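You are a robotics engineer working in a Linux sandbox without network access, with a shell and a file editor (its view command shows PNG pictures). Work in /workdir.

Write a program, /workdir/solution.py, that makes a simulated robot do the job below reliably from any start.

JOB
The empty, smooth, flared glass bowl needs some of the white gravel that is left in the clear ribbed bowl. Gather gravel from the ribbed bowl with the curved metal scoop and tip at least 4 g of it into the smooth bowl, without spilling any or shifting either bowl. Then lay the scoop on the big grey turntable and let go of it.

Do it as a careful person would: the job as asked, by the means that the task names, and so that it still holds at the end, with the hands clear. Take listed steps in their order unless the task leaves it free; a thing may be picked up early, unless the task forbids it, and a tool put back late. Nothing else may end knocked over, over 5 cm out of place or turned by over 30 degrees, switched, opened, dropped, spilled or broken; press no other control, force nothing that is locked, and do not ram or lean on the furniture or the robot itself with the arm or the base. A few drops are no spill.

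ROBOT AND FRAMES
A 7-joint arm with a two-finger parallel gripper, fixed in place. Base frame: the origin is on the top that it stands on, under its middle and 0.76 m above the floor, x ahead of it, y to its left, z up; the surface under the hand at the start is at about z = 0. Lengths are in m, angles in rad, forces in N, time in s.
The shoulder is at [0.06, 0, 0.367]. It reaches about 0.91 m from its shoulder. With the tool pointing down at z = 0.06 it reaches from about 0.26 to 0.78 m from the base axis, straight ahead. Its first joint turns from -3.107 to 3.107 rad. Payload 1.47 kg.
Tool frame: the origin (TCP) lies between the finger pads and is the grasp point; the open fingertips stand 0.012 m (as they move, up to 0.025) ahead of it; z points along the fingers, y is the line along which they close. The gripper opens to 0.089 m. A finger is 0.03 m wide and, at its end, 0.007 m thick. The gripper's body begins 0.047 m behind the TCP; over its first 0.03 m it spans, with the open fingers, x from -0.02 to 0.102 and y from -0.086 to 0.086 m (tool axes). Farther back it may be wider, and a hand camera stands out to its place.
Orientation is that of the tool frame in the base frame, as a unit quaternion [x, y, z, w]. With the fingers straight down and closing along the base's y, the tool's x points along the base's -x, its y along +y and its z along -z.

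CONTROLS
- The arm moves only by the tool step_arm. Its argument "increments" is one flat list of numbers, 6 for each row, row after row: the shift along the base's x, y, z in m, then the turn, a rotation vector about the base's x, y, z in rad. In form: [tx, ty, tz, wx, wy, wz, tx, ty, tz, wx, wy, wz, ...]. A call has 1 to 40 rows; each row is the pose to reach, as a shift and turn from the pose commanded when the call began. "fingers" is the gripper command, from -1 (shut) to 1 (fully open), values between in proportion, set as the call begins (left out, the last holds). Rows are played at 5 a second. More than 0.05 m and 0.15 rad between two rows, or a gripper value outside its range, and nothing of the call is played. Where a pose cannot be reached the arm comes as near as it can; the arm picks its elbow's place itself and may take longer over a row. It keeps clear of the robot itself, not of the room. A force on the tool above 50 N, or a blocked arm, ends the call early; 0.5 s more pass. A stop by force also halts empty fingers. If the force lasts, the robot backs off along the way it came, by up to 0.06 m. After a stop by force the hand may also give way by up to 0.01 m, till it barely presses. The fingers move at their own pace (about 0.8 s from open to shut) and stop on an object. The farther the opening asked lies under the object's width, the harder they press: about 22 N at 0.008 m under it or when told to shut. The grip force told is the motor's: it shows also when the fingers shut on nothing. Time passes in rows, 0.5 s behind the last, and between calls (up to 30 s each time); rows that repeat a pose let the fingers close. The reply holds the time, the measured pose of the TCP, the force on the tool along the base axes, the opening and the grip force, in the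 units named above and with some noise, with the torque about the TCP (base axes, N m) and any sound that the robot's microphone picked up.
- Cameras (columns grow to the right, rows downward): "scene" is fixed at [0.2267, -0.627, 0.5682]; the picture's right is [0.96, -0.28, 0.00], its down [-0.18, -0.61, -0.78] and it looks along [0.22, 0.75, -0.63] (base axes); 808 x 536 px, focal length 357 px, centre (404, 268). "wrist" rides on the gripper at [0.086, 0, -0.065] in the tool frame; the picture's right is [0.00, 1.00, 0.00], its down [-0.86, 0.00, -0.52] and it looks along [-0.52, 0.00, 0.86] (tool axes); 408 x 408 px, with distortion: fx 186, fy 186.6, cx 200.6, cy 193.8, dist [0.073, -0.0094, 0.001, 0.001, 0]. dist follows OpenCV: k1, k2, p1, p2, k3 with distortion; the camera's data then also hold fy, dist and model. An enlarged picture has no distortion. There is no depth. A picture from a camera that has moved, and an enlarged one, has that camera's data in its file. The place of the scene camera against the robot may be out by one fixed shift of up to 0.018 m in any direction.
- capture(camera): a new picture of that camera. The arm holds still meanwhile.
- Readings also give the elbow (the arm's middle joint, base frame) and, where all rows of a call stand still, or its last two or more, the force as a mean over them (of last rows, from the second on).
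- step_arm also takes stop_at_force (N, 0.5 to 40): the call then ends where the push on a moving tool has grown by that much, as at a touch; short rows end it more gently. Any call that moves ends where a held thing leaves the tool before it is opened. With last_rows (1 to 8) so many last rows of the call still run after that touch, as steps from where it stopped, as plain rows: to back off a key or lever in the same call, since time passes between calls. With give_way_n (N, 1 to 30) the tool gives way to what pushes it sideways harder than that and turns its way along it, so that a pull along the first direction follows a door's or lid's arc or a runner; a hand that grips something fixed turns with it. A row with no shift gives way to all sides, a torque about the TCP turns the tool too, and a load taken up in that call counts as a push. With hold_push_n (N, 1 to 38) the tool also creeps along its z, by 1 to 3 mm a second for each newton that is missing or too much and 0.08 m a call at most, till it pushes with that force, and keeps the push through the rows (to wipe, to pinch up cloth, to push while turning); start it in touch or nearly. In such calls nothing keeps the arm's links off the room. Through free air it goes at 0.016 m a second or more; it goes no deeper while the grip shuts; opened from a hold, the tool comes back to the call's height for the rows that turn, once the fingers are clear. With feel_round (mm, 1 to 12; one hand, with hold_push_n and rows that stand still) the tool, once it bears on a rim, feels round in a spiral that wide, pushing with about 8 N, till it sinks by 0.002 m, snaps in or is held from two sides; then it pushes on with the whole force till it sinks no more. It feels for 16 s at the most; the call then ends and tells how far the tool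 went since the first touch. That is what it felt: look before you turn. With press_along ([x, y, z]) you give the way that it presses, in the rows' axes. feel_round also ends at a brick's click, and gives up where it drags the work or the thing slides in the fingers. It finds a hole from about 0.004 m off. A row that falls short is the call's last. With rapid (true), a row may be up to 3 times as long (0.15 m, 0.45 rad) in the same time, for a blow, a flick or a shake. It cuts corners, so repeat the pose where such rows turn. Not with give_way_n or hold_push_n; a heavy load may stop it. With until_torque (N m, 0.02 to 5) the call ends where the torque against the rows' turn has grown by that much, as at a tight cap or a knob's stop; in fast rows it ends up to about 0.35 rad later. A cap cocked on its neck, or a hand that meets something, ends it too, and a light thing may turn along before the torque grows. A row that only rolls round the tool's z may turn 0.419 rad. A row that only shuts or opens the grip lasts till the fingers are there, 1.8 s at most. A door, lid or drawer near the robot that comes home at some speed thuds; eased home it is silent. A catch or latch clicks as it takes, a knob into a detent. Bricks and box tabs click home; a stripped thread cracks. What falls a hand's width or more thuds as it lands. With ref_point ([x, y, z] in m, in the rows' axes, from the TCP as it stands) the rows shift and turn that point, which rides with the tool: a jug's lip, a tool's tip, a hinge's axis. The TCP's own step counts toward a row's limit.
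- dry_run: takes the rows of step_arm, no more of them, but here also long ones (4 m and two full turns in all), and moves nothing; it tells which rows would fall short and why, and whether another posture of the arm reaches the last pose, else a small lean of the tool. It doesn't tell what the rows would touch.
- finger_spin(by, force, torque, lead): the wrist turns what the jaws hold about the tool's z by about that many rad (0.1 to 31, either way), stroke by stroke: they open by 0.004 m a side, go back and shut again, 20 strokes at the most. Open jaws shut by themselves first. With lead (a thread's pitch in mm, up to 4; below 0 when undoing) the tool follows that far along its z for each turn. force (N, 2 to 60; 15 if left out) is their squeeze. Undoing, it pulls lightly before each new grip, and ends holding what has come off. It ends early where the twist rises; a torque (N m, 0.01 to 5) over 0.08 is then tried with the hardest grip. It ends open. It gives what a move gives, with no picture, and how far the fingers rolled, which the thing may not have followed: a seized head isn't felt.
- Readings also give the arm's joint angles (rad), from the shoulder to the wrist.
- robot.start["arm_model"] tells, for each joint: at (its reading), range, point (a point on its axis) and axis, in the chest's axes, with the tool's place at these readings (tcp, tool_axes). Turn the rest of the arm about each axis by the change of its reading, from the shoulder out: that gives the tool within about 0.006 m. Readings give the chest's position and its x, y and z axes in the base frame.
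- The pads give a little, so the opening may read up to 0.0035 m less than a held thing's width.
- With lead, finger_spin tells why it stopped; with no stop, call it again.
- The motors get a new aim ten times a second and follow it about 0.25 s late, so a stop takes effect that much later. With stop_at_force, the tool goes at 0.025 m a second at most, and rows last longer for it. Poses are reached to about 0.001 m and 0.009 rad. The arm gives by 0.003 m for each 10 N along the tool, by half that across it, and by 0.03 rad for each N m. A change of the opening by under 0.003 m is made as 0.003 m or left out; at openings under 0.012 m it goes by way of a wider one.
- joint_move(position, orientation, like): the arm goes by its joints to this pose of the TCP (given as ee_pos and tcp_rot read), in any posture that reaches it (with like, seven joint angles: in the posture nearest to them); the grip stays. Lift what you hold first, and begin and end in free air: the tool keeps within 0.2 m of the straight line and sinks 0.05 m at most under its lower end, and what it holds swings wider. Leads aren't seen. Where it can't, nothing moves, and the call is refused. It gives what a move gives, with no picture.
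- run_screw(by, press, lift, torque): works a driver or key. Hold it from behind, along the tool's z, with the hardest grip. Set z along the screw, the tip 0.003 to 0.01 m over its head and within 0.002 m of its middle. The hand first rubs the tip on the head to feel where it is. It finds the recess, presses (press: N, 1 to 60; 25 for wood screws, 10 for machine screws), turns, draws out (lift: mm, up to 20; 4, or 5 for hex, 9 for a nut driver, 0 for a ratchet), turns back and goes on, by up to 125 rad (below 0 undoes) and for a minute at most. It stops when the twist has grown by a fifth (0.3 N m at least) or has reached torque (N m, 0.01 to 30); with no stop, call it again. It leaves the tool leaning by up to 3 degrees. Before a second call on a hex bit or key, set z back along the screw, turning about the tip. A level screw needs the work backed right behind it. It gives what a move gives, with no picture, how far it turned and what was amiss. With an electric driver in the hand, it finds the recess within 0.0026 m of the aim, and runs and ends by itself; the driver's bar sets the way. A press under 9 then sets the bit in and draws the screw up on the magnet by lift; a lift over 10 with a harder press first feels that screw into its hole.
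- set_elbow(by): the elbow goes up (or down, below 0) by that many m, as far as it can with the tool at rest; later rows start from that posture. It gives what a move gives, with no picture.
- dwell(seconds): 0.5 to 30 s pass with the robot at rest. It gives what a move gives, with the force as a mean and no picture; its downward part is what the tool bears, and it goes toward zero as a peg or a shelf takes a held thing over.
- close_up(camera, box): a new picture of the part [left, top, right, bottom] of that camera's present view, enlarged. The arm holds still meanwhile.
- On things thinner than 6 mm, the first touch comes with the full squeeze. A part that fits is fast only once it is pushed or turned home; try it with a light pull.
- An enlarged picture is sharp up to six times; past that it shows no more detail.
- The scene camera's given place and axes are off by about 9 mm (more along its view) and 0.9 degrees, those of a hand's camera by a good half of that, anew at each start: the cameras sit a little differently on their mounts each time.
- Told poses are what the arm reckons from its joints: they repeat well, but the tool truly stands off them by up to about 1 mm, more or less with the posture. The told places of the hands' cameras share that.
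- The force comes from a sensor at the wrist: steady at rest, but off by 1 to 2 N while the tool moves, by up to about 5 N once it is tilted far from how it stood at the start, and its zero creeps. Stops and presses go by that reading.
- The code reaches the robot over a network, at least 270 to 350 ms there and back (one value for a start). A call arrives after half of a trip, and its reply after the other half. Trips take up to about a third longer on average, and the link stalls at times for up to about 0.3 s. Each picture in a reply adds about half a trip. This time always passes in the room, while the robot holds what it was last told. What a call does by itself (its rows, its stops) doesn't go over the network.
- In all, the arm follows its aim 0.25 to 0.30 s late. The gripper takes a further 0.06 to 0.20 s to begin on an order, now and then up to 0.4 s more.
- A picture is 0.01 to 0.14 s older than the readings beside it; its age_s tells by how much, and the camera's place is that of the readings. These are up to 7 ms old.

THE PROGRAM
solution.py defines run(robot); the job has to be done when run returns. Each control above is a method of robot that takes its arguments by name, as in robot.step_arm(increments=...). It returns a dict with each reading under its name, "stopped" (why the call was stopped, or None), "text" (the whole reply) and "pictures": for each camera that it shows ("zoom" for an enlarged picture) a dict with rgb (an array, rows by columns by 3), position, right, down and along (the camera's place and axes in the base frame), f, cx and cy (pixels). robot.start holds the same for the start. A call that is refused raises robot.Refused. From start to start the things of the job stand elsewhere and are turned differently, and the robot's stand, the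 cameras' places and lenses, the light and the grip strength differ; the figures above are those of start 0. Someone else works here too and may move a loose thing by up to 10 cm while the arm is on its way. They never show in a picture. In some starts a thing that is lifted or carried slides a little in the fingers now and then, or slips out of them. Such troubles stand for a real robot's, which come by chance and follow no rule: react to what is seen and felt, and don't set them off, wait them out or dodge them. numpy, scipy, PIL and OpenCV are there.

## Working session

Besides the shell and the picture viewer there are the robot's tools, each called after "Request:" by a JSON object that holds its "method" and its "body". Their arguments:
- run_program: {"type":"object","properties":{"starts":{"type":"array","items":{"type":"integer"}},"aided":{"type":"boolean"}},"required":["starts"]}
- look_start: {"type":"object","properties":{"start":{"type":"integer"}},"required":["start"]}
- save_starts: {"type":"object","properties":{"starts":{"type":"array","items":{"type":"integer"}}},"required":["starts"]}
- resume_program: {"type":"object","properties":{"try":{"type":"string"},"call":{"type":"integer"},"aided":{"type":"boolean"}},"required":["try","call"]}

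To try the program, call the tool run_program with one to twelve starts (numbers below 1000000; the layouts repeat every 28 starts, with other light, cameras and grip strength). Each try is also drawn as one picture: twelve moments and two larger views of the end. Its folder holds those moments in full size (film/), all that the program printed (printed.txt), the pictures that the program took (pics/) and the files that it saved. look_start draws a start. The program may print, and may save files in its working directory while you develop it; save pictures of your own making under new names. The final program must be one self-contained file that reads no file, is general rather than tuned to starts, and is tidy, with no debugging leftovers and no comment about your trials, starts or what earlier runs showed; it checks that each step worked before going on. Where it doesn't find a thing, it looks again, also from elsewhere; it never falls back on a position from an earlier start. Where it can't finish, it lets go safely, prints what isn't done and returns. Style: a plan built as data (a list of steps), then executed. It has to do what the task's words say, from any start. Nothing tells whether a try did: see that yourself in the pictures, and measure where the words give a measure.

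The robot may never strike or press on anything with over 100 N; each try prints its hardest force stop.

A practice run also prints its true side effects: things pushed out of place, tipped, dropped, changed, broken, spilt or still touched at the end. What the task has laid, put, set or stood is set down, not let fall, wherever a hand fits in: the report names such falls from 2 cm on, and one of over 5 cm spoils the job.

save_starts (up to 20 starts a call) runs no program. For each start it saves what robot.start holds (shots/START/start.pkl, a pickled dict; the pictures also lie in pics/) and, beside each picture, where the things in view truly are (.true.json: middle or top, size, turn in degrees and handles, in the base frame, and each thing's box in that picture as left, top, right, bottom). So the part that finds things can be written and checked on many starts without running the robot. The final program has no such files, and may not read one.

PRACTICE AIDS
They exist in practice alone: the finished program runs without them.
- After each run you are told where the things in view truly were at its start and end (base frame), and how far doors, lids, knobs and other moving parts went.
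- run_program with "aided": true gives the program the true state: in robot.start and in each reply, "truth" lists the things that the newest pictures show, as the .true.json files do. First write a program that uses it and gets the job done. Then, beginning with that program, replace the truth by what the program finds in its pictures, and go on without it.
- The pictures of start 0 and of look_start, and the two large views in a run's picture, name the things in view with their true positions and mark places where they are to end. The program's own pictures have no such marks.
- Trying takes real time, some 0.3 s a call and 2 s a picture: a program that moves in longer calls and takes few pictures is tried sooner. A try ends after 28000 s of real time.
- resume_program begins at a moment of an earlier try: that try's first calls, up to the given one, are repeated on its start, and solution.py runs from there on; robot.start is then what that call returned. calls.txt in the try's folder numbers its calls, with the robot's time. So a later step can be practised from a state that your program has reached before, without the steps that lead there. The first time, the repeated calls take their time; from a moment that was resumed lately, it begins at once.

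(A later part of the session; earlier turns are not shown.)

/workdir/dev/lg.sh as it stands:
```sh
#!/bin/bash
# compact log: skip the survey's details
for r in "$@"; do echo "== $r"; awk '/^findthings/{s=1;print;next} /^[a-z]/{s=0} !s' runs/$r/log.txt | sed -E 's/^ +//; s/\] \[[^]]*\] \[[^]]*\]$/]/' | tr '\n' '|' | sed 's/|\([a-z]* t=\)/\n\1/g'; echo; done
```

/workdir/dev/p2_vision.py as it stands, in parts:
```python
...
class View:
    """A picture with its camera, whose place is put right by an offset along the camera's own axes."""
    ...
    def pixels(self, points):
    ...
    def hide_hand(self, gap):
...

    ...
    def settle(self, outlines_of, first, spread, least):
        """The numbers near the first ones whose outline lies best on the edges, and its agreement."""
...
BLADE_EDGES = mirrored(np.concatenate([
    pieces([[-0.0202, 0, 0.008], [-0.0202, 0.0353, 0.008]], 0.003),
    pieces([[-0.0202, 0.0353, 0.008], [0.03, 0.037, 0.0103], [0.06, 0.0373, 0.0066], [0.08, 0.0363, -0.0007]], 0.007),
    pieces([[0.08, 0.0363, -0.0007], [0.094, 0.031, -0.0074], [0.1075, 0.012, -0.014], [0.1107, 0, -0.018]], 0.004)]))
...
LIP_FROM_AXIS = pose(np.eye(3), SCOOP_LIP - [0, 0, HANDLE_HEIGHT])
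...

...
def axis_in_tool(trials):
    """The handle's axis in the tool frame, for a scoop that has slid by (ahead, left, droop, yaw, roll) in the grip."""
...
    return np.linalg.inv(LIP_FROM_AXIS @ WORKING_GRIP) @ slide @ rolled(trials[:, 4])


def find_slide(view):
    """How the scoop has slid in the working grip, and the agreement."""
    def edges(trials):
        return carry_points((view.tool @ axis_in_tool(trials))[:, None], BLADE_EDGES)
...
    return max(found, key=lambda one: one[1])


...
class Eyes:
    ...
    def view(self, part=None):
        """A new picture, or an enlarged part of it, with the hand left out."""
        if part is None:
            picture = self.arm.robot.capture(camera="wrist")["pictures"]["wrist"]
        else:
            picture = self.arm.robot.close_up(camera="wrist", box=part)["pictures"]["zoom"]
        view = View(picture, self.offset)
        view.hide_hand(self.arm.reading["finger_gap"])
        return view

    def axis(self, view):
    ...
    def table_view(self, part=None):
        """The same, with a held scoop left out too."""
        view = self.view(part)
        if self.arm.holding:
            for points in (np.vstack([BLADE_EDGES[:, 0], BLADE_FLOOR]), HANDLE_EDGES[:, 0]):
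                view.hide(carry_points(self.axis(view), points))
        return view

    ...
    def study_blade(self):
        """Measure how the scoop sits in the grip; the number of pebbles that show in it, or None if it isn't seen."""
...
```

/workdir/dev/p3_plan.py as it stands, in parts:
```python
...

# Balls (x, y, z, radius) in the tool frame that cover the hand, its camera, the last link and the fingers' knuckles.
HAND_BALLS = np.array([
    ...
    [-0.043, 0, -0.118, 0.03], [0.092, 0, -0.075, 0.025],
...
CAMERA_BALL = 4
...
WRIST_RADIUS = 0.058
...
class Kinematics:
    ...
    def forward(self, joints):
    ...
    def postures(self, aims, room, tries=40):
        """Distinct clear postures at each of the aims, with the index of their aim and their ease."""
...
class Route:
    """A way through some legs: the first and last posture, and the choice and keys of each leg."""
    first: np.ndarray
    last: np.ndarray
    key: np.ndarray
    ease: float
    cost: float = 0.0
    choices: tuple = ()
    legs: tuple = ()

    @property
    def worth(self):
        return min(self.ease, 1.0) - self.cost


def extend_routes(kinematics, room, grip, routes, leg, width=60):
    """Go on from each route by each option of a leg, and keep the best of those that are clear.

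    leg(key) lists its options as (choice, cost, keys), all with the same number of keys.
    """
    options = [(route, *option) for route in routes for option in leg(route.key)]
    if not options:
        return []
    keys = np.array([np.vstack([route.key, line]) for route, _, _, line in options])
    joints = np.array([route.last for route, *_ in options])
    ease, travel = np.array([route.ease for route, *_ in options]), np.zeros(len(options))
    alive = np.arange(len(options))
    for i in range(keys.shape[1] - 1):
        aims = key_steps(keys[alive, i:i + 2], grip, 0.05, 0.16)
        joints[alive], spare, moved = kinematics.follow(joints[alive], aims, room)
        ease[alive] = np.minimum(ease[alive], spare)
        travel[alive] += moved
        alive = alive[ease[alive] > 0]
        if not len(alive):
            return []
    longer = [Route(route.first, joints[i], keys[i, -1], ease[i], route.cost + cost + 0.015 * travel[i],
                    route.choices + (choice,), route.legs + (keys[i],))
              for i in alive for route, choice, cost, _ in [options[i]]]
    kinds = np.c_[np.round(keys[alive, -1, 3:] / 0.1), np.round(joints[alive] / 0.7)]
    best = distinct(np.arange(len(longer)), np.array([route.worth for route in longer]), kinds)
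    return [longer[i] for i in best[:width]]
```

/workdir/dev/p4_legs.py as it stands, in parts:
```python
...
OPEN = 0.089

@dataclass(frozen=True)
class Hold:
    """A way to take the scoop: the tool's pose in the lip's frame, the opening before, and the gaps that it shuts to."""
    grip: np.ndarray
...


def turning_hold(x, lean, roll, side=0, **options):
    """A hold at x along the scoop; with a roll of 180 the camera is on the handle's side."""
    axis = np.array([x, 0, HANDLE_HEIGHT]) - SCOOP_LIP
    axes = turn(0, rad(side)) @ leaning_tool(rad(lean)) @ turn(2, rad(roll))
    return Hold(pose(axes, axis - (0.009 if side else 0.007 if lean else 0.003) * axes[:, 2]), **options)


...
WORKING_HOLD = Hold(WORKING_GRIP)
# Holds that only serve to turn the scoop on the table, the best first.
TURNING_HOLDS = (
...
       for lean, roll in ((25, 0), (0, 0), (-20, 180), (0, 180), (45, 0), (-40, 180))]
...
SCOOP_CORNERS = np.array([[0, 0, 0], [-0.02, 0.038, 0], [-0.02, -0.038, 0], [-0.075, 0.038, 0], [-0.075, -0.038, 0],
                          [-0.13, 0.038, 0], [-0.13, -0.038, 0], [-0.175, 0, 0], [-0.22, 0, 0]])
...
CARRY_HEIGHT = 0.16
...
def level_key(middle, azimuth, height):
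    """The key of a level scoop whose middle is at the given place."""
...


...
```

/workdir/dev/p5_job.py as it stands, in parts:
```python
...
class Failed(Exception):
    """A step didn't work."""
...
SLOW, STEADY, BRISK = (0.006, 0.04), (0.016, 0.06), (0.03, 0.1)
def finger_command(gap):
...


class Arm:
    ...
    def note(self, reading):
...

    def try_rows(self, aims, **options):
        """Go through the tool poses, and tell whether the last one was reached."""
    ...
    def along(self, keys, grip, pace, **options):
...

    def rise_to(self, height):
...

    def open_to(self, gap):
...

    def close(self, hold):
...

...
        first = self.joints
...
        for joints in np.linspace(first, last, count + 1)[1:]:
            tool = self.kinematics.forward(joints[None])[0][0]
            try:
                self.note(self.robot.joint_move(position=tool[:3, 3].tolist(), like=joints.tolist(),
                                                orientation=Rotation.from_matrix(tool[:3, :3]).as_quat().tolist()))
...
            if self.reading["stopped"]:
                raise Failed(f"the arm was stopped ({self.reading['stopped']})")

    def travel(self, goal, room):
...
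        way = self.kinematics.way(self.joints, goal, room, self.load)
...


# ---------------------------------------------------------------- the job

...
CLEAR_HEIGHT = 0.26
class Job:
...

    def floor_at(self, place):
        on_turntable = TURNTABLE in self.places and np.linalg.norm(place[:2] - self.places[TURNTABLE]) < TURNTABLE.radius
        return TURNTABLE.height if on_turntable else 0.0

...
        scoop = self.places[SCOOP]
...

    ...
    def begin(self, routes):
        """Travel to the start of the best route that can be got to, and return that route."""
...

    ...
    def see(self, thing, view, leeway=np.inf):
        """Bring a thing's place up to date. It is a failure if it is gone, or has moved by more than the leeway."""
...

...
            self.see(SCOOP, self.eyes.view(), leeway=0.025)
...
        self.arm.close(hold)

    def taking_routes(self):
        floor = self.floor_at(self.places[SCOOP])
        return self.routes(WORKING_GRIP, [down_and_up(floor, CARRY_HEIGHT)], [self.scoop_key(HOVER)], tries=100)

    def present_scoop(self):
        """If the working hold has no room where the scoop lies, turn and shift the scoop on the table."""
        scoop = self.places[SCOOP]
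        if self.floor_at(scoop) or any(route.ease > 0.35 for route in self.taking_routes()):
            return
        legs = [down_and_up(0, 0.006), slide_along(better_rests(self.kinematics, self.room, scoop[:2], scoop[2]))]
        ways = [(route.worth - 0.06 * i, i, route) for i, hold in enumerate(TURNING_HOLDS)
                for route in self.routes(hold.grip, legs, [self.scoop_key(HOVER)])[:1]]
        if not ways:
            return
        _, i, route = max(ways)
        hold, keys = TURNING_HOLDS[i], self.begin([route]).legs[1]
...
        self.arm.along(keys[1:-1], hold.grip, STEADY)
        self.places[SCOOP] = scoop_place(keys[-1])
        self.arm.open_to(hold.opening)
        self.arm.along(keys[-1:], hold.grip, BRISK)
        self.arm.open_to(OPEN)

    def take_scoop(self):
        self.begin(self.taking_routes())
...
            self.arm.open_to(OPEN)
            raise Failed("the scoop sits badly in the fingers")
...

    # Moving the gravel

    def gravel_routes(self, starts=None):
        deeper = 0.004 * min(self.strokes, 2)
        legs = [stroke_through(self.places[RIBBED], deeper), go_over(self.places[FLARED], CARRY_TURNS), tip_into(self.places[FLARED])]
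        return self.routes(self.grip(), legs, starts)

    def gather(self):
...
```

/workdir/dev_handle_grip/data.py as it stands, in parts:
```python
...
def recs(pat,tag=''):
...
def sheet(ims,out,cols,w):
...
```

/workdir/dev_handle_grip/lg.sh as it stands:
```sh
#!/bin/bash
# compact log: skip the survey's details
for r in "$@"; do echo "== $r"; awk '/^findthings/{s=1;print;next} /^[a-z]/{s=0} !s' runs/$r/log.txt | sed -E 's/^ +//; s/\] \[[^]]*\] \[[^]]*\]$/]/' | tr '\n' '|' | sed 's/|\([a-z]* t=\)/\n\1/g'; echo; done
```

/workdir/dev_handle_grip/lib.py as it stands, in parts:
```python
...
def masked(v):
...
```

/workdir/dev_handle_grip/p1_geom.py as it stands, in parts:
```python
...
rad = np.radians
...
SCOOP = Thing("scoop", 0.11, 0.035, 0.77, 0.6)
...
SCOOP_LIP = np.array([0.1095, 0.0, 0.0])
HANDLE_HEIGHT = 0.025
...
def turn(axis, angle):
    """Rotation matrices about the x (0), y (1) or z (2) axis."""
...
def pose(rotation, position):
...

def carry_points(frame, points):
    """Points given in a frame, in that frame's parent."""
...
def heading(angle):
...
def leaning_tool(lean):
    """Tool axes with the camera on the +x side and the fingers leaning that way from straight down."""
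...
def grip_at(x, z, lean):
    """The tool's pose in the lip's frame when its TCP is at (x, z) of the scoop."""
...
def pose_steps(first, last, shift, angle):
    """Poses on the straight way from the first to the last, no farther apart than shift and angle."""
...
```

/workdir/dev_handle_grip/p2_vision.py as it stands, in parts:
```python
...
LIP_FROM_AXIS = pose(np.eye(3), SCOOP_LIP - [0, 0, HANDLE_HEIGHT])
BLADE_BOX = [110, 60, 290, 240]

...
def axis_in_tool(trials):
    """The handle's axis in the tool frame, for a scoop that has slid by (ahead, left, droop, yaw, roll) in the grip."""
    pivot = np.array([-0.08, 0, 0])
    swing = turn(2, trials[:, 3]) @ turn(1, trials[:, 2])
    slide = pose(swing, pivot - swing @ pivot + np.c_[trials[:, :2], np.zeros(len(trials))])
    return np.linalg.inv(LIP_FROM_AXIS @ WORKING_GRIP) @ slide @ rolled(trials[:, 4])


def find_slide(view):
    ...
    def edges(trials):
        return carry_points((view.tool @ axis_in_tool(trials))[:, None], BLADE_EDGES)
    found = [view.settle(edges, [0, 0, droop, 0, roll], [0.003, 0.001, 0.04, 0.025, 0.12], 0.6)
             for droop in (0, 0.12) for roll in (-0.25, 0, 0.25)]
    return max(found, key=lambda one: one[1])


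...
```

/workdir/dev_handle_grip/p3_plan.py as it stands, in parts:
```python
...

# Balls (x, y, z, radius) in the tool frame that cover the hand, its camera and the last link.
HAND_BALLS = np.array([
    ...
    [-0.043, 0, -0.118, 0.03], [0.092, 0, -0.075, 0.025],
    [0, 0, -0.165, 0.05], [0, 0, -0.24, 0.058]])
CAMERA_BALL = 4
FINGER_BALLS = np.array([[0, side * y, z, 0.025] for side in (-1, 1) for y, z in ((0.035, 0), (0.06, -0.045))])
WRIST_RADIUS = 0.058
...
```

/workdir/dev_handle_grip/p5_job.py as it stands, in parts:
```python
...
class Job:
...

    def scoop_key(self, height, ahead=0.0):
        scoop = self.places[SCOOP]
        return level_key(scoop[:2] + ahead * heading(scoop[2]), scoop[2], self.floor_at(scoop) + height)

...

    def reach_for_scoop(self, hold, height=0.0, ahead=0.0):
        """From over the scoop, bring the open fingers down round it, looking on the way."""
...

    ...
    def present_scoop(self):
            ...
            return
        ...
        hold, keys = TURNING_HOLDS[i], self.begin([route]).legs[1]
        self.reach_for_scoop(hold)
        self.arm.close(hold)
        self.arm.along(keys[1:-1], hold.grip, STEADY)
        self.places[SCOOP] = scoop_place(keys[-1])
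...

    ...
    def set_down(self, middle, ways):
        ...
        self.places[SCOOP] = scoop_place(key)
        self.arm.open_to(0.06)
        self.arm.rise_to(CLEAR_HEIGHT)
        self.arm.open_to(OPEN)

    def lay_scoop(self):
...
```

```bash
cd /workdir; cp -r dev dev_handle_grip; cat dev/t_pres2.py; python3 - <<'E'
import re
p='dev/p4_legs.py'; s=open(p).read()
a=s.index('@dataclass(frozen=True)\nclass Hold'); b=s.index('SCOOP_CORNERS')
s=s[:a]+'''@dataclass(frozen=True)
class Hold:
    """A way to take the scoop: the tool's pose in the lip's frame, the opening before, and the gaps that it shuts to."""
    grip: np.ndarray
    opening: float = OPEN
    gaps: tuple = (0.05, 0.08)


def turning_hold(x, lean, roll, side=0, **options):
    """A hold at x along the scoop; with a roll of 180 the camera is on the handle's side."""
    axis = np.array([x, 0, HANDLE_HEIGHT]) - SCOOP_LIP
    axes = turn(0, rad(side)) @ leaning_tool(rad(lean)) @ turn(2, rad(roll))
    return Hold(pose(axes, axis - (0.009 if side else 0.007 if lean else 0.003) * axes[:, 2]), **options)


# The round handle pivots between flat pads and slips past their edges. So the working hold takes the scoop
# across the back of its blade, where it balances, with the handle just under the palm.
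WORKING_GRIP = grip_at(-0.003, 0.026, rad(58))
WORKING_HOLD = Hold(WORKING_GRIP)
# Holds that only serve to turn the scoop on the table, the best first.
TURNING_HOLDS = (
    [turning_hold(0.01, lean, roll) for lean, roll in ((0, 0), (25, 0), (0, 180), (-25, 180))]
    + [turning_hold(-0.085, lean, roll, opening=0.055, gaps=(0.014, 0.025))
       for lean, roll in ((25, 0), (0, 0), (-20, 180), (0, 180), (45, 0), (-40, 180))]
    + [turning_hold(-0.08, 0, roll, side, opening=0.04, gaps=(0.014, 0.025)) for side in (20, -20) for roll in (0, 180)])
SCOOP_BALLS = np.c_[carry_points(np.linalg.inv(WORKING_GRIP), np.array([[x, 0, 0.018] for x in (-0.025, -0.065, -0.11, -0.2)])),
                    [0.04, 0.04, 0.055, 0.025]]
'''+s[b:]
open(p,'w').write(s)

p='dev/p3_plan.py'; s=open(p).read()
s=s.replace('''    [0, 0, -0.165, 0.05], [0, 0, -0.24, 0.058]])''','''    [0, 0, -0.165, 0.05], [0, 0, -0.24, 0.058], [0, 0.062, -0.05, 0.018], [0, -0.062, -0.05, 0.018]])''')
s=s.replace("cover the hand, its camera and the last link.","cover the hand, its camera, the last link and the fingers' knuckles.")
s=s.replace('''FINGER_BALLS = np.array([[0, side * y, z, 0.025] for side in (-1, 1) for y, z in ((0.035, 0), (0.06, -0.045))])''','''FINGER_BALLS = np.array([[0, 0.035, 0, 0.025], [0, -0.035, 0, 0.025]])''')
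s=s.replace("    return [longer[i] for i in best[:width]]\n\n\n\n","    return [longer[i] for i in best[:width]]\n\n\n")
open(p,'w').write(s)

p='dev/p5_job.py'; s=open(p).read()
a=s.index('    def travel(self, goal, room):'); b=s.index('# ---------------------------------------------------------------- the job')
s=s[:a]+'''    def swing(self, last, piece=0.9):
        """Go by the joints to a posture, in pieces short enough to keep to the straight line between the postures."""
        first = self.joints
        count = int(np.ceil(np.abs(last - first).max() / piece))
        for joints in np.linspace(first, last, count + 1)[1:]:
            tool = self.kinematics.forward(joints[None])[0][0]
            try:
                self.note(self.robot.joint_move(position=tool[:3, 3].tolist(), like=joints.tolist(),
                                                orientation=Rotation.from_matrix(tool[:3, :3]).as_quat().tolist()))
            except self.robot.Refused:
                if piece > 0.3:
                    self.swing(joints, piece / 4)
                elif not self.try_rows(pose_steps(self.tool, tool, *BRISK)):
                    raise Failed("the arm found no way there")
            if self.reading["stopped"]:
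                raise Failed(f"the arm was stopped ({self.reading['stopped']})")

    def travel(self, goal, room):
        """Go to a posture if there is a clear way, and tell whether there was."""
        way = self.kinematics.way(self.joints, goal, room, self.load)
        for posture in way or []:
            self.swing(posture)
        return way is not None


'''+s[b:]
a=s.index('    def reach_for_scoop'); b=s.index('    def taking_routes')
s=s[:a]+'''    def grasp(self, hold):
        """From over the scoop, bring the open fingers down round it, looking on the way, and shut them."""
        for height, opening in ((0.05, OPEN), (0.0, hold.opening)):
            self.see(SCOOP, self.eyes.view(), leeway=0.025)
            self.arm.along([self.scoop_key(height)], hold.grip, STEADY, stop_at_force=8, fingers=finger_command(opening))
        self.arm.close(hold)

'''+s[b:]
s=s.replace("        self.reach_for_scoop(hold)\n        self.arm.close(hold)\n","        self.grasp(hold)\n")
a=s.index('    def take_scoop'); b=s.index('    # Moving the gravel')
s=s[:a]+'''    def take_scoop(self):
        self.begin(self.taking_routes())
        self.grasp(WORKING_HOLD)
        if self.eyes.study_blade() is None or not self.sits_well:
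            self.arm.open_to(OPEN)
            raise Failed("the scoop sits badly in the fingers")
        self.arm.along([self.scoop_key(CARRY_HEIGHT)], WORKING_GRIP, STEADY)

'''+s[b:]
s=s.replace('''    def floor_at(self, place):''','''    @property
    def sits_well(self):
        """Whether the scoop has slid so little that it will stay in the fingers for a stroke and the tipping."""
        _, _, droop, _, roll = np.abs(self.eyes.slide)
        return droop < rad(10) and roll < rad(28)

    def floor_at(self, place):''')
s=s.replace('''    def scoop_key(self, height, ahead=0.0):
        scoop = self.places[SCOOP]
        return level_key(scoop[:2] + ahead * heading(scoop[2]), scoop[2], self.floor_at(scoop) + height)''','''    def scoop_key(self, height):
        scoop = self.places[SCOOP]
        return level_key(scoop[:2], scoop[2], self.floor_at(scoop) + height)''')
s=s.replace("        self.arm.open_to(0.06)\n        self.arm.rise_to(CLEAR_HEIGHT)\n        self.arm.open_to(OPEN)\n","        self.arm.open_to(OPEN)\n        self.arm.rise_to(CLEAR_HEIGHT)\n")
open(p,'w').write(s)

p='dev/p2_vision.py'; s=open(p).read()
s=s.replace("BLADE_BOX = [110, 60, 290, 240]","BLADE_BOX = [95, 110, 305, 320]")
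s=s.replace('''    pivot = np.array([-0.08, 0, 0])
    swing = turn(2, trials[:, 3]) @ turn(1, trials[:, 2])
    slide = pose(swing, pivot - swing @ pivot + np.c_[trials[:, :2], np.zeros(len(trials))])
''','''    slide = pose(turn(2, trials[:, 3]) @ turn(1, trials[:, 2]), np.c_[trials[:, :2], np.zeros(len(trials))])
''')
s=s.replace('''    found = [view.settle(edges, [0, 0, droop, 0, roll], [0.003, 0.001, 0.04, 0.025, 0.12], 0.6)
             for droop in (0, 0.12) for roll in (-0.25, 0, 0.25)]''','''    found = [view.settle(edges, [0, 0, 0, 0, roll], [0.003, 0.0015, 0.03, 0.015, 0.12], 0.6)
             for roll in (-0.65, -0.4, -0.18, 0.18, 0.4, 0.65)]''')
open(p,'w').write(s)
E
dev/build.sh rec.py
```

```text
import sys,time,types,collections; sys.path.insert(0,'dev'); import fake
exec(''.join(open(f'dev/{n}.py').read() for n in ('p1_geom','p3_plan','p4_legs','p5_job')))
def thing(rep,name):
    for t in rep['truth']:
        if t['name']==name: return t
rng=np.random.default_rng(0)
for s in map(int,sys.argv[2:]):
    st=fake.start(s); Eyes=lambda r: types.SimpleNamespace(scene_place=np.array(st['pictures']['scene']['position']))
    J=Job(types.SimpleNamespace(start=st))
    J.places={RIBBED:np.array(thing(st,'ribbed bowl')['centre'][:2]),FLARED:np.array(thing(st,'flared bowl')['centre'][:2]),TURNTABLE:np.array(thing(st,'turntable')['top'][:2])}
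    sc=thing(st,'metal scoop'); out=[]
    while len(out)<int(sys.argv[1]):
        J.scoop=np.r_[sc['centre'][:2]+rng.uniform(.05,.1)*heading(rng.uniform(0,7)),rad(sc['yaw']+rng.uniform(-25,25))+np.pi]
        if J.room.gap_on_table(carry_points(key_pose(J.scoop_key(0)),SCOOP_CORNERS)).min()<-0.005: continue
        if any(r.ease>.35 for r in J.taking_routes()): out.append('d'); continue
        b=better_rests(J.kinematics,J.room,J.scoop[:2],J.scoop[2]); legs=[down_and_up(0,.006),slide_along(b)]
        for i,g in enumerate(h.grip for h in TURNING_HOLDS):
            if J.routes(g,legs,[J.scoop_key(HOVER)]): out.append(str(i)); break
        else: out.append('NONE(%d %s g%.3f)'%(len(b),(J.scoop*[1,1,57.3]).round(2),J.room.gap_on_table(carry_points(key_pose(J.scoop_key(0)),SCOOP_CORNERS)).min()))
    print(s,*out,flush=True)
1369 ../solution.py
```

Request:
{"method": "run_program", "body": {"starts": [52,55], "aided": true}}

```text
start 52: the program ran to its end; ended at 340 s after 190 calls; force stops 0; side effects: none; picture: runs/025_start52/film.png
truly, at the start (base frame, m): metal scoop middle [0.265, 0.281, 0.021], turned 21.0 degrees; ribbed bowl middle [0.806, 0.399, 0.044], turned -135.0 degrees; flared bowl middle [0.631, 0.235, 0.047], turned -62.0 degrees; turntable top [0.414, 0.021, 0.027], turned -135.0 degrees; turntable plate middle [0.414, 0.021, 0.022], turned to 0.0 degrees (shut 0.0, open 360.0); round wooden plaque middle [0.212, -0.071, 0.006], turned -115.0 degrees; outlet switch middle [0.256, -0.2, 0.039], turned to 14.0 degrees (shut -14.0, open 14.0); loaded glue stick middle [0.683, -0.069, 0.092], slid to 0.03 (shut 0.0, open 0.1); sanding block middle [0.113, -0.163, 0.015], turned -60.0 degrees; glue gun plug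 middle [0.311, -0.254, 0.041], turned -135.0 degrees; glue gun middle [0.683, -0.042, 0.031], turned -90.0 degrees; glue gun trigger middle [0.683, -0.045, 0.038], turned to -0.0 degrees (shut 0.0, open 18.0); wire stand middle [0.683, -0.016, 0.015], turned to -0.0 degrees (shut 0.0, open 60.0)
truly, at the end (base frame, m): metal scoop middle [0.251, 0.322, 0.021], turned -5.0 degrees; ribbed bowl middle [0.806, 0.399, 0.044], turned -135.0 degrees; flared bowl middle [0.631, 0.235, 0.047], turned -62.0 degrees; turntable top [0.414, 0.021, 0.027], turned -135.0 degrees; turntable plate middle [0.414, 0.021, 0.022], turned to 0.0 degrees (shut 0.0, open 360.0)
truly, parts that move: turntable plate turns from 0 (shut) to 360 (open) degrees: 0 at the start, 0 to 0 on the way, 0 at the end; outlet switch turns from -14 (shut) to 14 (open) degrees: 14 at the start, 14 to 14 on the way, 14 at the end; loaded glue stick slides from 0 (shut) to 100 (open) mm: 30 at the start, 30 to 30 on the way, 30 at the end; glue gun trigger turns from 0 (shut) to 18 (open) degrees: -0 at the start, -0 to -0 on the way, -0 at the end; wire stand turns from 0 (shut) to 60 (open) degrees: -0 at the start, -0 to -0 on the way, -0 at the end
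Could not take the scoop: the scoop sits badly in the fingers.
Could not take the scoop: the scoop sits badly in the fingers.
Could not take the scoop: the scoop sits badly in the fingers.
Could not take the scoop: the scoop sits badly in the fingers.
Could not take the scoop: the scoop sits badly in the fingers.
Could not take the scoop: the scoop sits badly in the fingers.
Could not take the scoop: the scoop sits badly in the fingers.
Could not take the scoop: the scoop sits badly in the fingers.
Could not take the scoop: the scoop sits badly in the fingers.
Could not take the scoop: the scoop sits badly in the fingers.
Could not take the scoop: the scoop sits badly in the fingers.
Could not take the scoop: the scoop sits badly in the fingers.
Not done: only about 0 g of gravel were seen in the smooth bowl.
Not done: the scoop has not been seen to lie on the turntable.

start 55: the program ran to its end; ended at 352 s after 195 calls; force stops 0; side effects: none; picture: runs/025_start55/film.png
truly, at the start (base frame, m): metal scoop middle [0.518, 0.056, 0.021], turned 121.0 degrees; ribbed bowl middle [0.076, 0.455, 0.044], turned -68.0 degrees; flared bowl middle [0.37, 0.307, 0.047], turned -99.0 degrees; turntable top [0.692, 0.278, 0.027], turned 0.0 degrees; sheet of paper middle [0.49, 0.489, 0.003], its own corners [[0.368, 0.452, 0.016], [0.472, 0.361, 0.001], [0.615, 0.523, 0.001], [0.512, 0.613, 0.018]], 100% lying open; glue gun middle [0.547, 0.513, 0.031], turned 45.0 degrees; wire stand middle [0.529, 0.494, 0.015], turned to -0.0 degrees (shut 0.0, open 60.0); gold spray paint can middle [0.24, 0.71, 0.114], turned 40.0 degrees; large wooden ball middle [0.385, 0.687, 0.017], turned 0.0 degrees; large wooden ball middle [0.414, 0.685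, 0.017], turned -134.0 degrees; large wooden ball middle [0.443, 0.683, 0.017], turned 92.0 degrees; turntable plate middle [0.692, 0.278, 0.022], turned to 0.0 degrees (shut 0.0, open 360.0); ball tray middle [0.43, 0.7, 0.012], turned -4.0 degrees; large wooden ball middle [0.391, 0.715, 0.017], turned 23.0 degrees; large wooden ball middle [0.42, 0.713, 0.017], turned 69.0 degrees; large wooden ball middle [0.449, 0.711, 0.017], turned -65.0 degrees
truly, at the end (base frame, m): metal scoop middle [0.486, 0.063, 0.021], turned 57.0 degrees; ribbed bowl middle [0.076, 0.455, 0.044], turned -68.0 degrees; flared bowl middle [0.37, 0.307, 0.047], turned -99.0 degrees; turntable top [0.692, 0.278, 0.027], turned 0.0 degrees; turntable plate middle [0.692, 0.278, 0.022], turned to 0.0 degrees (shut 0.0, open 360.0)
truly, parts that move: wire stand turns from 0 (shut) to 60 (open) degrees: -0 at the start, -0 to -0 on the way, -0 at the end; turntable plate turns from 0 (shut) to 360 (open) degrees: 0 at the start, 0 to 0 on the way, 0 at the end; gold can trigger turns from 0 (shut) to 17 (open) degrees: -0 at the start, -0 to -0 on the way, -0 at the end
Could not take the scoop: the scoop sits badly in the fingers.
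Could not take the scoop: the scoop sits badly in the fingers.
Could not take the scoop: the scoop sits badly in the fingers.
Could not take the scoop: the scoop sits badly in the fingers.
Could not take the scoop: the scoop sits badly in the fingers.
Could not take the scoop: the scoop sits badly in the fingers.
Could not take the scoop: the scoop sits badly in the fingers.
Could not take the scoop: the scoop sits badly in the fingers.
Could not take the scoop: the scoop sits badly in the fingers.
Could not take the scoop: the scoop sits badly in the fingers.
Could not take the scoop: the scoop sits badly in the fingers.
Could not take the scoop: the scoop sits badly in the fingers.
Not done: only about 0 g of gravel were seen in the smooth bowl.
Not done: the scoop has not been seen to lie on the turntable.
```

```bash
cd /workdir; dev/lg.sh 025_start52 025_start55 | grep -E "takescoop|presentscoop t=[0-9.]*\|" | cut -c1-200 | sed -n '1,5p;13,17p'; cat > dev/t_blade.py <<'E'
import sys; sys.path.insert(0,'dev'); from lib import *
ims=[]
for d in recs(sys.argv[1],sys.argv[2]):
    if 'zoom' not in d['pictures'] or not d.get('holding') or abs(d['pic']['cx']-d['pic']['rgb'].shape[1]/2)>60: continue
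    v=View(d['pic'],d['offset']); v.hide_hand(d['gap']); s,a=find_slide(v); im=masked(v)
    for e in v.pixels(carry_points(v.tool@axis_in_tool(s[None])[0],BLADE_EDGES)): cv2.line(im,*[tuple(np.round(p).astype(int)) for p in e],(0,255,0),1)
    ims.append((im,'%s %s a%.2f'%(d['file'][5:22],(s*[1e3,1e3,57.3,57.3,57.3]).round(0),a)))
    if len(ims)>=int(sys.argv[3]): break
sheet(ims,'/tmp/a.png',3,500)
E
python3 dev/t_blade.py '025_start52' takescoop 3
```

```text
takescoop t=7.6|#7 scoop r0.13 [3/0 a0.89 v0.87]|#8 scoop r0.13 [2/0 a0.91 v0.81]|close [] 0.0715|#9 slide [ -3.2  -5.  -13.4   0.  -15.2] a0.67 gap 0.0715|study_blade -> 0|Could not take the scoop: t
takescoop t=41.1|#12 scoop r0.13 [3/0 a0.89 v0.85]|#13 scoop r0.13 [1/0 a0.90 v0.81]|close [] 0.0715|#14 slide [ -3.3  -4.3 -12.9   0.  -15.8] a0.72 gap 0.0715|study_blade -> 0|Could not take the scoo
takescoop t=69.6|#17 scoop r0.13 [3/0 a0.90 v0.85]|#18 scoop r0.13 [2/0 a0.90 v0.81]|close [] 0.0715|#19 slide [ -8.5  -1.6 -15.9  -1.6 -14.7] a0.72 gap 0.0715|study_blade -> 0|Could not take the scoo
takescoop t=98.1|#22 scoop r0.13 [4/0 a0.88 v0.85]|#23 scoop r0.13 [2/0 a0.88 v0.81]|close [] 0.072|#24 slide [ -3.   -3.7 -12.8  -0.4 -13.3] a0.72 gap 0.072|study_blade -> 0|Could not take the scoop:
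takescoop t=126.7|#27 scoop r0.13 [3/0 a0.88 v0.85]|#28 scoop r0.13 [2/0 a0.88 v0.81]|close [] 0.0715|#29 slide [ -8.8  -1.6 -17.2  -1.7 -14.6] a0.72 gap 0.0715|study_blade -> 0|Could not take the sco
presentscoop t=20.4|#9 scoop r0.13 [2/0 a0.77 v1.00]|#10 scoop r0.13 [2/0 a0.79 v1.00]|close [0] 0.0733
takescoop t=47.7|#11 scoop r0.13 [2/0 a0.89 v0.83]|#12 scoop r0.13 [2/0 a0.90 v0.81]|close [] 0.072|#13 slide [ -5.6  -2.  -13.9  -1.5 -14. ] a0.93 gap 0.072|study_blade -> 0|Could not take the scoop:
takescoop t=69.5|#16 scoop r0.13 [2/0 a0.92 v0.83]|#17 scoop r0.13 [1/0 a0.90 v0.81]|close [] 0.0715|#18 slide [ -5.7  -1.9 -14.1  -1.9 -13.8] a0.93 gap 0.0715|study_blade -> 0|Could not take the scoo
takescoop t=96.9|#21 scoop r0.13 [3/0 a0.90 v0.83]|#22 scoop r0.13 [2/0 a0.91 v0.81]|close [] 0.0715|#23 slide [ -5.7  -1.8 -14.1  -1.9 -13.4] a0.94 gap 0.0715|study_blade -> 1|Could not take the scoo
takescoop t=123.2|#26 scoop r0.13 [2/0 a0.90 v0.83]|#27 scoop r0.13 [1/0 a0.88 v0.81]|close [] 0.0715|#28 slide [ -4.3  -2.7 -13.3  -1.3 -13.9] a0.94 gap 0.0715|study_blade -> 0|Could not take the sco
```

View /tmp/a.png

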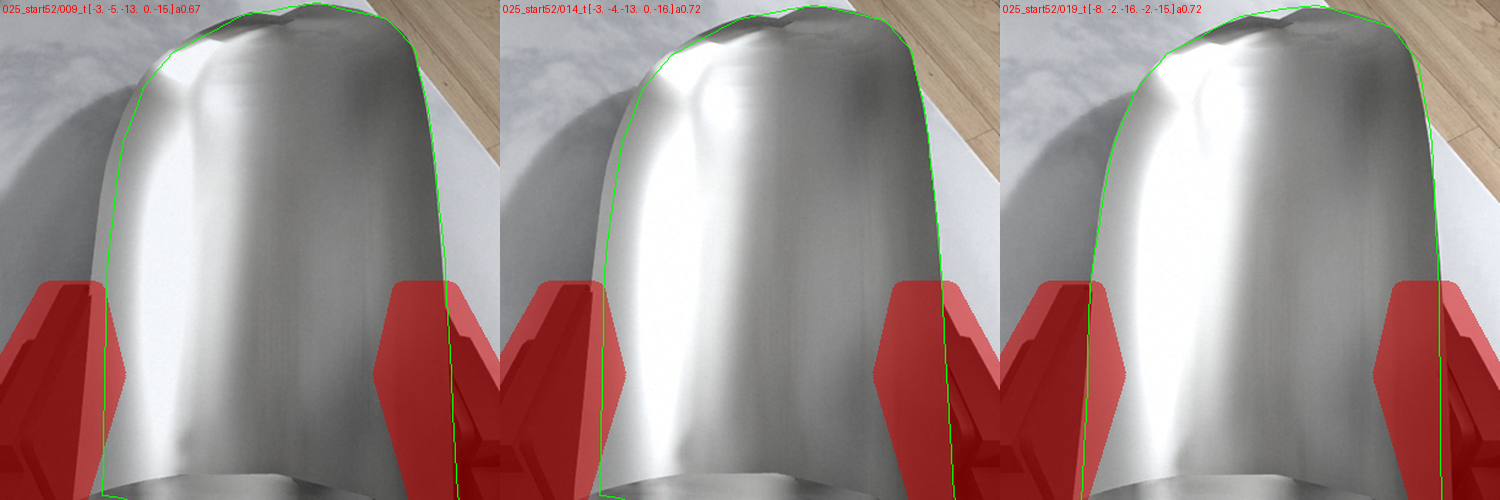

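```bash
cd /workdir; python3 - <<'E'
p='dev/p4_legs.py'; s=open(p).read()
s=s.replace("grip_at(-0.003, 0.026, rad(58))","grip_at(-0.003, 0.026, rad(47))").replace("with the handle just under the palm.","with the handle's end just under the hand.")
open(p,'w').write(s)
p='dev/p2_vision.py'; s=open(p).read()
s=s.replace("BLADE_BOX = [95, 110, 305, 320]","BLADE_BOX = [70, 90, 330, 350]")
s=s.replace('''        """A new picture, or an enlarged part of it, with the hand left out."""
        if part is None:
            picture = self.arm.robot.capture(camera="wrist")["pictures"]["wrist"]
        else:
            picture = self.arm.robot.close_up(camera="wrist", box=part)["pictures"]["zoom"]
        view = View(picture, self.offset)
        view.hide_hand(self.arm.reading["finger_gap"])
        return view
''','''        """A new picture, or an enlarged part of it."""
        if part is None:
            return View(self.arm.robot.capture(camera="wrist")["pictures"]["wrist"], self.offset)
        return View(self.arm.robot.close_up(camera="wrist", box=part)["pictures"]["zoom"], self.offset)
''')
s=s.replace('''        """The same, with a held scoop left out too."""
        view = self.view(part)
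''','''        """The same, with the hand and a held scoop left out."""
        view = self.view(part)
        view.hide_hand(self.arm.reading["finger_gap"])
''')
open(p,'w').write(s)
p='dev/p5_job.py'; s=open(p).read()
s=s.replace("self.see(SCOOP, self.eyes.view(), leeway=0.025)","self.see(SCOOP, self.eyes.table_view(), leeway=0.025)")
open(p,'w').write(s)
E
sed -i 's/ v.hide_hand(d\[.gap.\]); s,a=find_slide/ s,a=find_slide/' dev/t_blade.py
dev/build.sh rec.py
```

```text
1366 ../solution.py
```

Request:
{"method": "run_program", "body": {"starts": [52,55], "aided": true}}

```text
start 52: the program ran to its end; ended at 238 s after 122 calls; force stops 0; side effects: scoop was dropped, not set down; picture: runs/026_start52/film.png
truly, at the start (base frame, m): metal scoop middle [0.265, 0.281, 0.021], turned 21.0 degrees; ribbed bowl middle [0.806, 0.399, 0.044], turned -135.0 degrees; flared bowl middle [0.631, 0.235, 0.047], turned -62.0 degrees; turntable top [0.414, 0.021, 0.027], turned -135.0 degrees; turntable plate middle [0.414, 0.021, 0.022], turned to 0.0 degrees (shut 0.0, open 360.0); round wooden plaque middle [0.212, -0.071, 0.006], turned -115.0 degrees; outlet switch middle [0.256, -0.2, 0.039], turned to 14.0 degrees (shut -14.0, open 14.0); loaded glue stick middle [0.683, -0.069, 0.092], slid to 0.03 (shut 0.0, open 0.1); sanding block middle [0.113, -0.163, 0.015], turned -60.0 degrees; glue gun plug middle [0.311, -0.254, 0.041], turned -135.0 degrees; glue gun middle [0.683, -0.042, 0.031], turned -90.0 degrees; glue gun trigger middle [0.683, -0.045, 0.038], turned to -0.0 degrees (shut 0.0, open 18.0); wire stand middle [0.683, -0.016, 0.015], turned to -0.0 degrees (shut 0.0, open 60.0)
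truly, at the end (base frame, m): metal scoop middle [0.629, -0.108, 0.022], turned -86.0 degrees; ribbed bowl middle [0.802, 0.399, 0.044], turned -139.0 degrees; flared bowl middle [0.631, 0.235, 0.047], turned -62.0 degrees; turntable top [0.414, 0.022, 0.027], turned -25.0 degrees; loaded glue stick middle [0.684, -0.068, 0.092], slid to 0.03 (shut 0.0, open 0.1); glue gun middle [0.684, -0.042, 0.031], turned -91.0 degrees; glue gun trigger middle [0.684, -0.045, 0.038], turned to -0.0 degrees (shut 0.0, open 18.0); glue gun cord middle [0.549, -0.233, 0.011]; wire stand middle [0.684, -0.016, 0.016], turned to -0.0 degrees (shut 0.0, open 60.0); sheet of paper middle [0.706, 0.015, 0.003], its own corners [[0.766, 0.127, 0.016], [0.629, 0.118, 0.001], [0.643, -0.097, 0.001], [0.779, -0.088, 0.018]], 100% lying open; turntable plate middle [0.414, 0.022, 0.022], turned to 110.7 degrees (shut 0.0, open 360.0)
truly, parts that move: turntable plate turns from 0 (shut) to 360 (open) degrees: 0 at the start, 0 to 110.7 on the way, 110.7 at the end; outlet switch turns from -14 (shut) to 14 (open) degrees: 14 at the start, 14 to 14 on the way, 14 at the end; loaded glue stick slides from 0 (shut) to 100 (open) mm: 30 at the start, 30 to 30 on the way, 30 at the end; glue gun trigger turns from 0 (shut) to 18 (open) degrees: -0 at the start, -0 to -0 on the way, -0 at the end; wire stand turns from 0 (shut) to 60 (open) degrees: -0 at the start, -0 to -0 on the way, -0 at the end
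Could not take the scoop: the scoop has left the fingers.
Could not take the scoop: the scoop has left the fingers.
   !! ribbed bowl moved 4 mm at t=115.3
Could not tip the gravel into the smooth bowl: there is no clear way.
   SOUND ['heard: thud']
Could not lay the scoop on the turntable: the scoop has left the fingers.
Could not take the scoop: there is no clear way.
Could not take the scoop: there is no clear way.
Could not take the scoop: there is no clear way.
Could not take the scoop: there is no clear way.
Could not take the scoop: there is no clear way.
Could not take the scoop: there is no clear way.
Could not take the scoop: there is no clear way.
Could not take the scoop: there is no clear way.
Not done: the scoop has not been seen to lie on the turntable.

start 55: the program ran to its end; ended at 296 s after 131 calls; force stops 0; side effects: small ball was pushed out of place; picture: runs/026_start55/film.png
truly, at the start (base frame, m): metal scoop middle [0.518, 0.056, 0.021], turned 121.0 degrees; ribbed bowl middle [0.076, 0.455, 0.044], turned -68.0 degrees; flared bowl middle [0.37, 0.307, 0.047], turned -99.0 degrees; turntable top [0.692, 0.278, 0.027], turned 0.0 degrees; sheet of paper middle [0.49, 0.489, 0.003], its own corners [[0.368, 0.452, 0.016], [0.472, 0.361, 0.001], [0.615, 0.523, 0.001], [0.512, 0.613, 0.018]], 100% lying open; glue gun middle [0.547, 0.513, 0.031], turned 45.0 degrees; wire stand middle [0.529, 0.494, 0.015], turned to -0.0 degrees (shut 0.0, open 60.0); gold spray paint can middle [0.24, 0.71, 0.114], turned 40.0 degrees; large wooden ball middle [0.385, 0.687, 0.017], turned 0.0 degrees; large wooden ball middle [0.414, 0.685, 0.017], turned -134.0 degrees; large wooden ball middle [0.443, 0.683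, 0.017], turned 92.0 degrees; turntable plate middle [0.692, 0.278, 0.022], turned to 0.0 degrees (shut 0.0, open 360.0); ball tray middle [0.43, 0.7, 0.012], turned -4.0 degrees; large wooden ball middle [0.391, 0.715, 0.017], turned 23.0 degrees; large wooden ball middle [0.42, 0.713, 0.017], turned 69.0 degrees; large wooden ball middle [0.449, 0.711, 0.017], turned -65.0 degrees
truly, at the end (base frame, m): metal scoop middle [0.698, 0.279, 0.047], turned -150.0 degrees; ribbed bowl middle [0.075, 0.455, 0.044], turned -68.0 degrees; flared bowl middle [0.37, 0.307, 0.047], turned -99.0 degrees; turntable top [0.692, 0.278, 0.027], turned 0.0 degrees; turntable plate middle [0.692, 0.278, 0.022], turned to -0.0 degrees (shut 0.0, open 360.0); loaded glue stick middle [0.566, 0.532, 0.092], slid to 0.03 (shut 0.0, open 0.1); glue gun middle [0.547, 0.513, 0.031], turned 45.0 degrees; glue gun trigger middle [0.549, 0.515, 0.038], turned to -0.0 degrees (shut 0.0, open 18.0); round wooden plaque middle [0.9, 0.2, 0.006], turned 20.0 degrees; wire stand middle [0.529, 0.494, 0.015], turned to -0.0 degrees (shut 0.0, open 60.0); outlet switch middle [0.96, 0.322, 0.039], turned to 14.0 degrees (shut -14.0, open 14.0); sheet of paper middle [0.49, 0.489, 0.003], its own corners [[0.368, 0.452, 0.016], [0.472, 0.361, 0.001], [0.615, 0.523, 0.001], [0.512, 0.613, 0.018]], 100% lying open; glue gun plug middle [0.96, 0.4, 0.041], turned 0.0 degrees
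truly, parts that move: wire stand turns from 0 (shut) to 60 (open) degrees: -0 at the start, -0 to -0 on the way, -0 at the end; turntable plate turns from 0 (shut) to 360 (open) degrees: 0 at the start, 0 to 0 on the way, -0 at the end; gold can trigger turns from 0 (shut) to 17 (open) degrees: -0 at the start, -0 to -0 on the way, -0 at the end; loaded glue stick slides from 0 (shut) to 100 (open) mm: 30 at the start, 30 to 30 on the way, 30 at the end; glue gun trigger turns from 0 (shut) to 18 (open) degrees: -0 at the start, -0 to -0 on the way, -0 at the end; paint remover bottle trigger turns from 0 (shut) to 20 (open) degrees: -0 at the start, -0 to -0 on the way, -0 at the end; outlet switch turns from -14 (shut) to 14 (open) degrees: 14 at the start, 14 to 14 on the way, 14 at the end
Could not tip the gravel into the smooth bowl: the smooth bowl isn't seen where it was.
Could not tip the gravel into the smooth bowl: the smooth bowl isn't seen where it was.
Done: at least 26 g of gravel show in the smooth bowl, and the scoop lies on the turntable.
```

```bash
cd /workdir; dev/lg.sh 026_start52 026_start55 | grep -vE "^(findthings|presentscoop) t=[0-9.]*\|?$" | grep -v "no clear way.$" | cut -c1-700;  grep -A3 "^tip t" runs/026_start52/log.txt | head; grep -n "" runs/026_start52/calls.txt | sed -n 60,90p | tr '\n' ' '
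```

```text
== 026_start52
takescoop t=7.6|#7 scoop r0.13 [2/0 a0.86 v0.94]|#8 scoop r0.13 [2/0 a0.89 v0.87]|close [] 0.0728|#9 slide [-1.6 -1.8 -2.5 -0.5 -9. ] a0.91 gap 0.0728|study_blade -> 1|stop: row 7: the held thing left the tool; th [0.5, -0.3, -0.2] z 0.1153 scoopz 0.021 t 35.3|Could not take the scoop: the scoop has left the fingers.
takescoop t=43.4|#12 scoop r0.13 [2/0 a0.90 v0.91]|#13 scoop r0.13 [1/0 a0.85 v0.86]|close [] 0.0733|#14 slide [-0.6  1.4 -2.   1.4  7.6] a0.92 gap 0.0733|study_blade -> 0|stop: row 4: the held thing left the tool; th [0.0, 0.2, 0.3] z 0.0889 scoopz 0.021 t 64.2|Could not take the scoop: the scoop has left the fingers.
takescoop t=71.1|#17 scoop r0.13 [2/0 a0.89 v0.91]|#18 scoop r0.13 [1/0 a0.84 v0.87]|close [] 0.0733|#19 slide [-1.1  1.6 -1.8  1.1  8.9] a0.92 gap 0.0733|study_blade -> 0
gather t=92.5|route ease 0.65 [[75.0, 42.0, 50.0], [75.0, -4.0, 0.0], [81.0, 45.0, 0.0]]|#20 slide [-2.1  3.  -4.7  0.4 14.3] a0.86 gap 0.072|study_blade -> 0|#21 ribbed r0.13 [5 a0.87 v0.68 gnan]|route ease 0.22 [[75.0, 42.0, 50.0], [75.0, -4.0, 0.0], [81.0, 45.0, 0.0]]|#22 ribbed r0.13 [4 a0.92 v0.25 g0.178]|!! ribbed bowl moved 4 mm at t=115.3|#23 slide [-2.1 -1.3 -4.6 -1.  32.9] a0.74 gap 0.0691|study_blade -> 7
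tip t=133.7|route ease 0.08 [[79.0, -4.0, 0.0], [85.0, 45.0, 0.0]]|#26 slide [-3.1  3.4 -5.6  3.9 22.4] a0.78 gap 0.0656|study_blade -> 7|#27 smooth r0.13 [5 a0.73 v0.58]|route ease 0.02 [[84.0, 45.0, 0.0]]|#28 smooth r0.13 [4 a0.74 v0.42]|#29 slide [-2.6  3.4 -5.9  3.1 26.1] a0.80 gap 0.0648|study_blade -> 0
measure t=160.6|#30 smooth r0.13 [4 a0.77 v0.49]|count_pebbles -> 13
layscoop t=164.2|stop: ing left the tool; the commanded pose i [0.5, -0.1, 0.4] z 0.376 scoopz 0.022 t 167.3|SOUND ['heard: thud']|Could not lay the scoop on the turntable: the scoop has left the fingers.
takescoop t=231.1|Could not take the scoop: there is no clear way.|Not done: the scoop has not been seen to lie on the turntable.
end t= 238.0|
== 026_start55
takescoop t=20.5|#9 scoop r0.13 [2/0 a0.89 v0.91]|#10 scoop r0.13 [2/0 a0.89 v0.85]|close [] 0.0728|#11 slide [-0.8 -1.7 -1.4 -0.8 -8.7] a0.95 gap 0.0728|study_blade -> 0
gather t=43.6|route ease 1.15 [[150.0, 68.0, 0.0], [150.0, -4.0, 0.0], [150.0, 45.0, 0.0]]|#12 slide [ -1.4  -1.9  -3.8   0.4 -12.1] a0.86 gap 0.0728|study_blade -> 0|#13 ribbed r0.13 [0 a0.87 v0.69 gnan]|route ease 1.00 [[151.0, 68.0, 0.0], [151.0, -4.0, 0.0], [151.0, 45.0, 0.0]]|#14 ribbed r0.13 [2 a0.97 v0.32 g0.150]|#15 slide [ -1.7  -2.1  -1.   -1.9 -11.4] a0.78 gap 0.072|study_blade -> 8
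tip t=82.9|route ease 1.00 [[149.0, -4.0, 0.0], [149.0, 45.0, 0.0]]|#16 slide [ -3.2  -1.2  -2.2  -2.8 -11.8] a0.79 gap 0.072|study_blade -> 10|#17 smooth r0.13 [3 a0.53 v0.54]|Could not tip the gravel into the smooth bowl: the smooth bowl isn't seen where it was.
tipback t=93.5|#18 slide [ -1.9  -1.3  -1.4  -2.7 -12.1] a0.78 gap 0.072|study_blade -> 8|#19 ribbed r0.13 [0 a0.88 v0.68 gnan]|#20 ribbed r0.13 [1 a0.95 v0.44 g0.134] [34 a0.19 v0.51 g0.114]|#21 slide [ -3.4  -2.2  -2.5  -1.3 -12.9] a0.86 gap 0.072|study_blade -> 0
gather t=125.1|route ease 1.23 [[165.0, 68.0, 0.0], [165.0, -4.0, 0.0], [165.0, 45.0, 0.0]]|#24 slide [ -3.3  -2.4  -2.3  -0.6 -13.8] a0.78 gap 0.072|study_blade -> 0|#25 ribbed r0.13 [1 a0.92 v0.65 gnan]|route ease 1.00 [[166.0, 68.0, 0.0], [166.0, -4.0, 0.0], [166.0, 45.0, 0.0]]|#26 ribbed r0.13 [1 a0.95 v0.35 g0.153]|#27 slide [ -3.4  -1.5  -3.6  -2.1 -10.5] a0.64 gap 0.072|study_blade -> 11
tip t=162.3|route ease 1.00 [[164.0, -4.0, 0.0], [164.0, 45.0, 0.0]]|#28 slide [ -3.6  -2.4  -3.1  -0.9 -14.2] a0.78 gap 0.072|study_blade -> 8|#29 smooth r0.13 [3 a0.56 v0.56]|Could not tip the gravel into the smooth bowl: the smooth bowl isn't seen where it was.
tipback t=172.9|#30 slide [ -3.3  -2.1  -2.1  -1.7 -12.5] a0.69 gap 0.072|study_blade -> 10|#31 ribbed r0.13 [2 a0.89 v0.61 gnan]|#32 ribbed r0.13 [2 a0.96 v0.43 g0.143]|#33 slide [ -3.6  -2.3  -2.5  -1.2 -12.9] a0.87 gap 0.072|study_blade -> 0
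gather t=205.2|route ease 1.26 [[165.0, 68.0, 0.0], [165.0, -4.0, 0.0], [165.0, 45.0, 0.0]]|#36 slide [ -3.5  -1.6  -1.5  -2.1 -10.1] a0.78 gap 0.072|study_blade -> 0|#37 ribbed r0.13 [1 a0.91 v0.66 gnan]|route ease 1.00 [[165.0, 68.0, 0.0], [165.0, -4.0, 0.0], [165.0, 45.0, 0.0]]|#38 ribbed r0.13 [1 a0.95 v0.36 g0.146]|#39 slide [ -3.3  -2.4  -1.8  -0.6 -13.8] a0.64 gap 0.072|study_blade -> 16
tip t=241.1|route ease 1.00 [[166.0, -4.0, 0.0], [166.0, 45.0, 0.0]]|#40 slide [ -3.4  -1.6  -2.5  -2.5 -11.4] a0.76 gap 0.072|study_blade -> 14|#41 smooth r0.13 [2 a0.61 v0.52]|route ease 1.00 [[164.0, 45.0, 0.0]]|#42 smooth r0.13 [4 a0.84 v0.43]|#43 slide [ -1.7  -2.3  -1.7  -1.5 -12.5] a0.92 gap 0.0715|study_blade -> 0
measure t=269.1|#44 smooth r0.13 [2 a0.97 v0.51]|count_pebbles -> 30
layscoop t=272.9|#46 turnta r0.13 [4 a0.70 v0.48 g0.002]|#47 slide [ -3.2  -2.3  -2.3  -1.4 -13. ] a0.90 gap 0.0715|study_blade -> 1|stop: row 10: the force on the tool changed b [0.3, 0.4, 0.2] z 0.0501 scoopz 0.047 t 289.3
checkscoop t=293.0|#48 scoop r0.13 [3/-2 a0.75 v1.00]|Done: at least 26 g of gravel show in the smooth bowl, and the scoop lies on the turntable.
end t= 295.0|
tip t=123.2
      route ease 0.34 [[-6.0, -4.0, 0.0], [-12.0, 23.0, -39.0]]
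      #24 slide [-2.6  3.5 -8.4  2.3 26.9] a0.67 gap 0.0656
      study_blade -> 8
--
tip t=133.7
      route ease 0.08 [[79.0, -4.0, 0.0], [85.0, 45.0, 0.0]]
      #26 slide [-3.1  3.4 -5.6  3.9 22.4] a0.78 gap 0.0656
      study_blade -> 7
60:60 123.2 s step_arm 61:61 123.5 s close_up 62:62 130.2 s step_arm 63:63 130.5 s close_up 64:64 131.7 s capture 65:65 133.7 s step_arm 66:66 139.7 s step_arm 67:67 140.1 s close_up 68:68 141.2 s capture 69:69 146.0 s step_arm 70:70 146.3 s capture 71:71 150.2 s step_arm 72:72 155.9 s step_arm 73:73 157.7 s dwell 74:74 158.0 s close_up 75:75 160.6 s step_arm 76:76 162.5 s joint_move 77:77 164.2 s joint_move 78:78 164.5 s capture 79:79 165.4 s close_up 80:80 167.3 s joint_move 81:81 169.0 s step_arm 82:82 170.7 s step_arm 83:83 172.5 s joint_move 84:84 172.8 s capture 85:85 176.8 s close_up 86:86 178.6 s step_arm 87:87 179.7 s step_arm 88:88 181.2 s joint_move 89:89 181.5 s capture 90:90 185.2 s close_up 
```

```bash
cd /workdir; python3 dev/t_blade.py '026_start5*' '[gt][ai][tp]' 9
```

```text
(no output)
```

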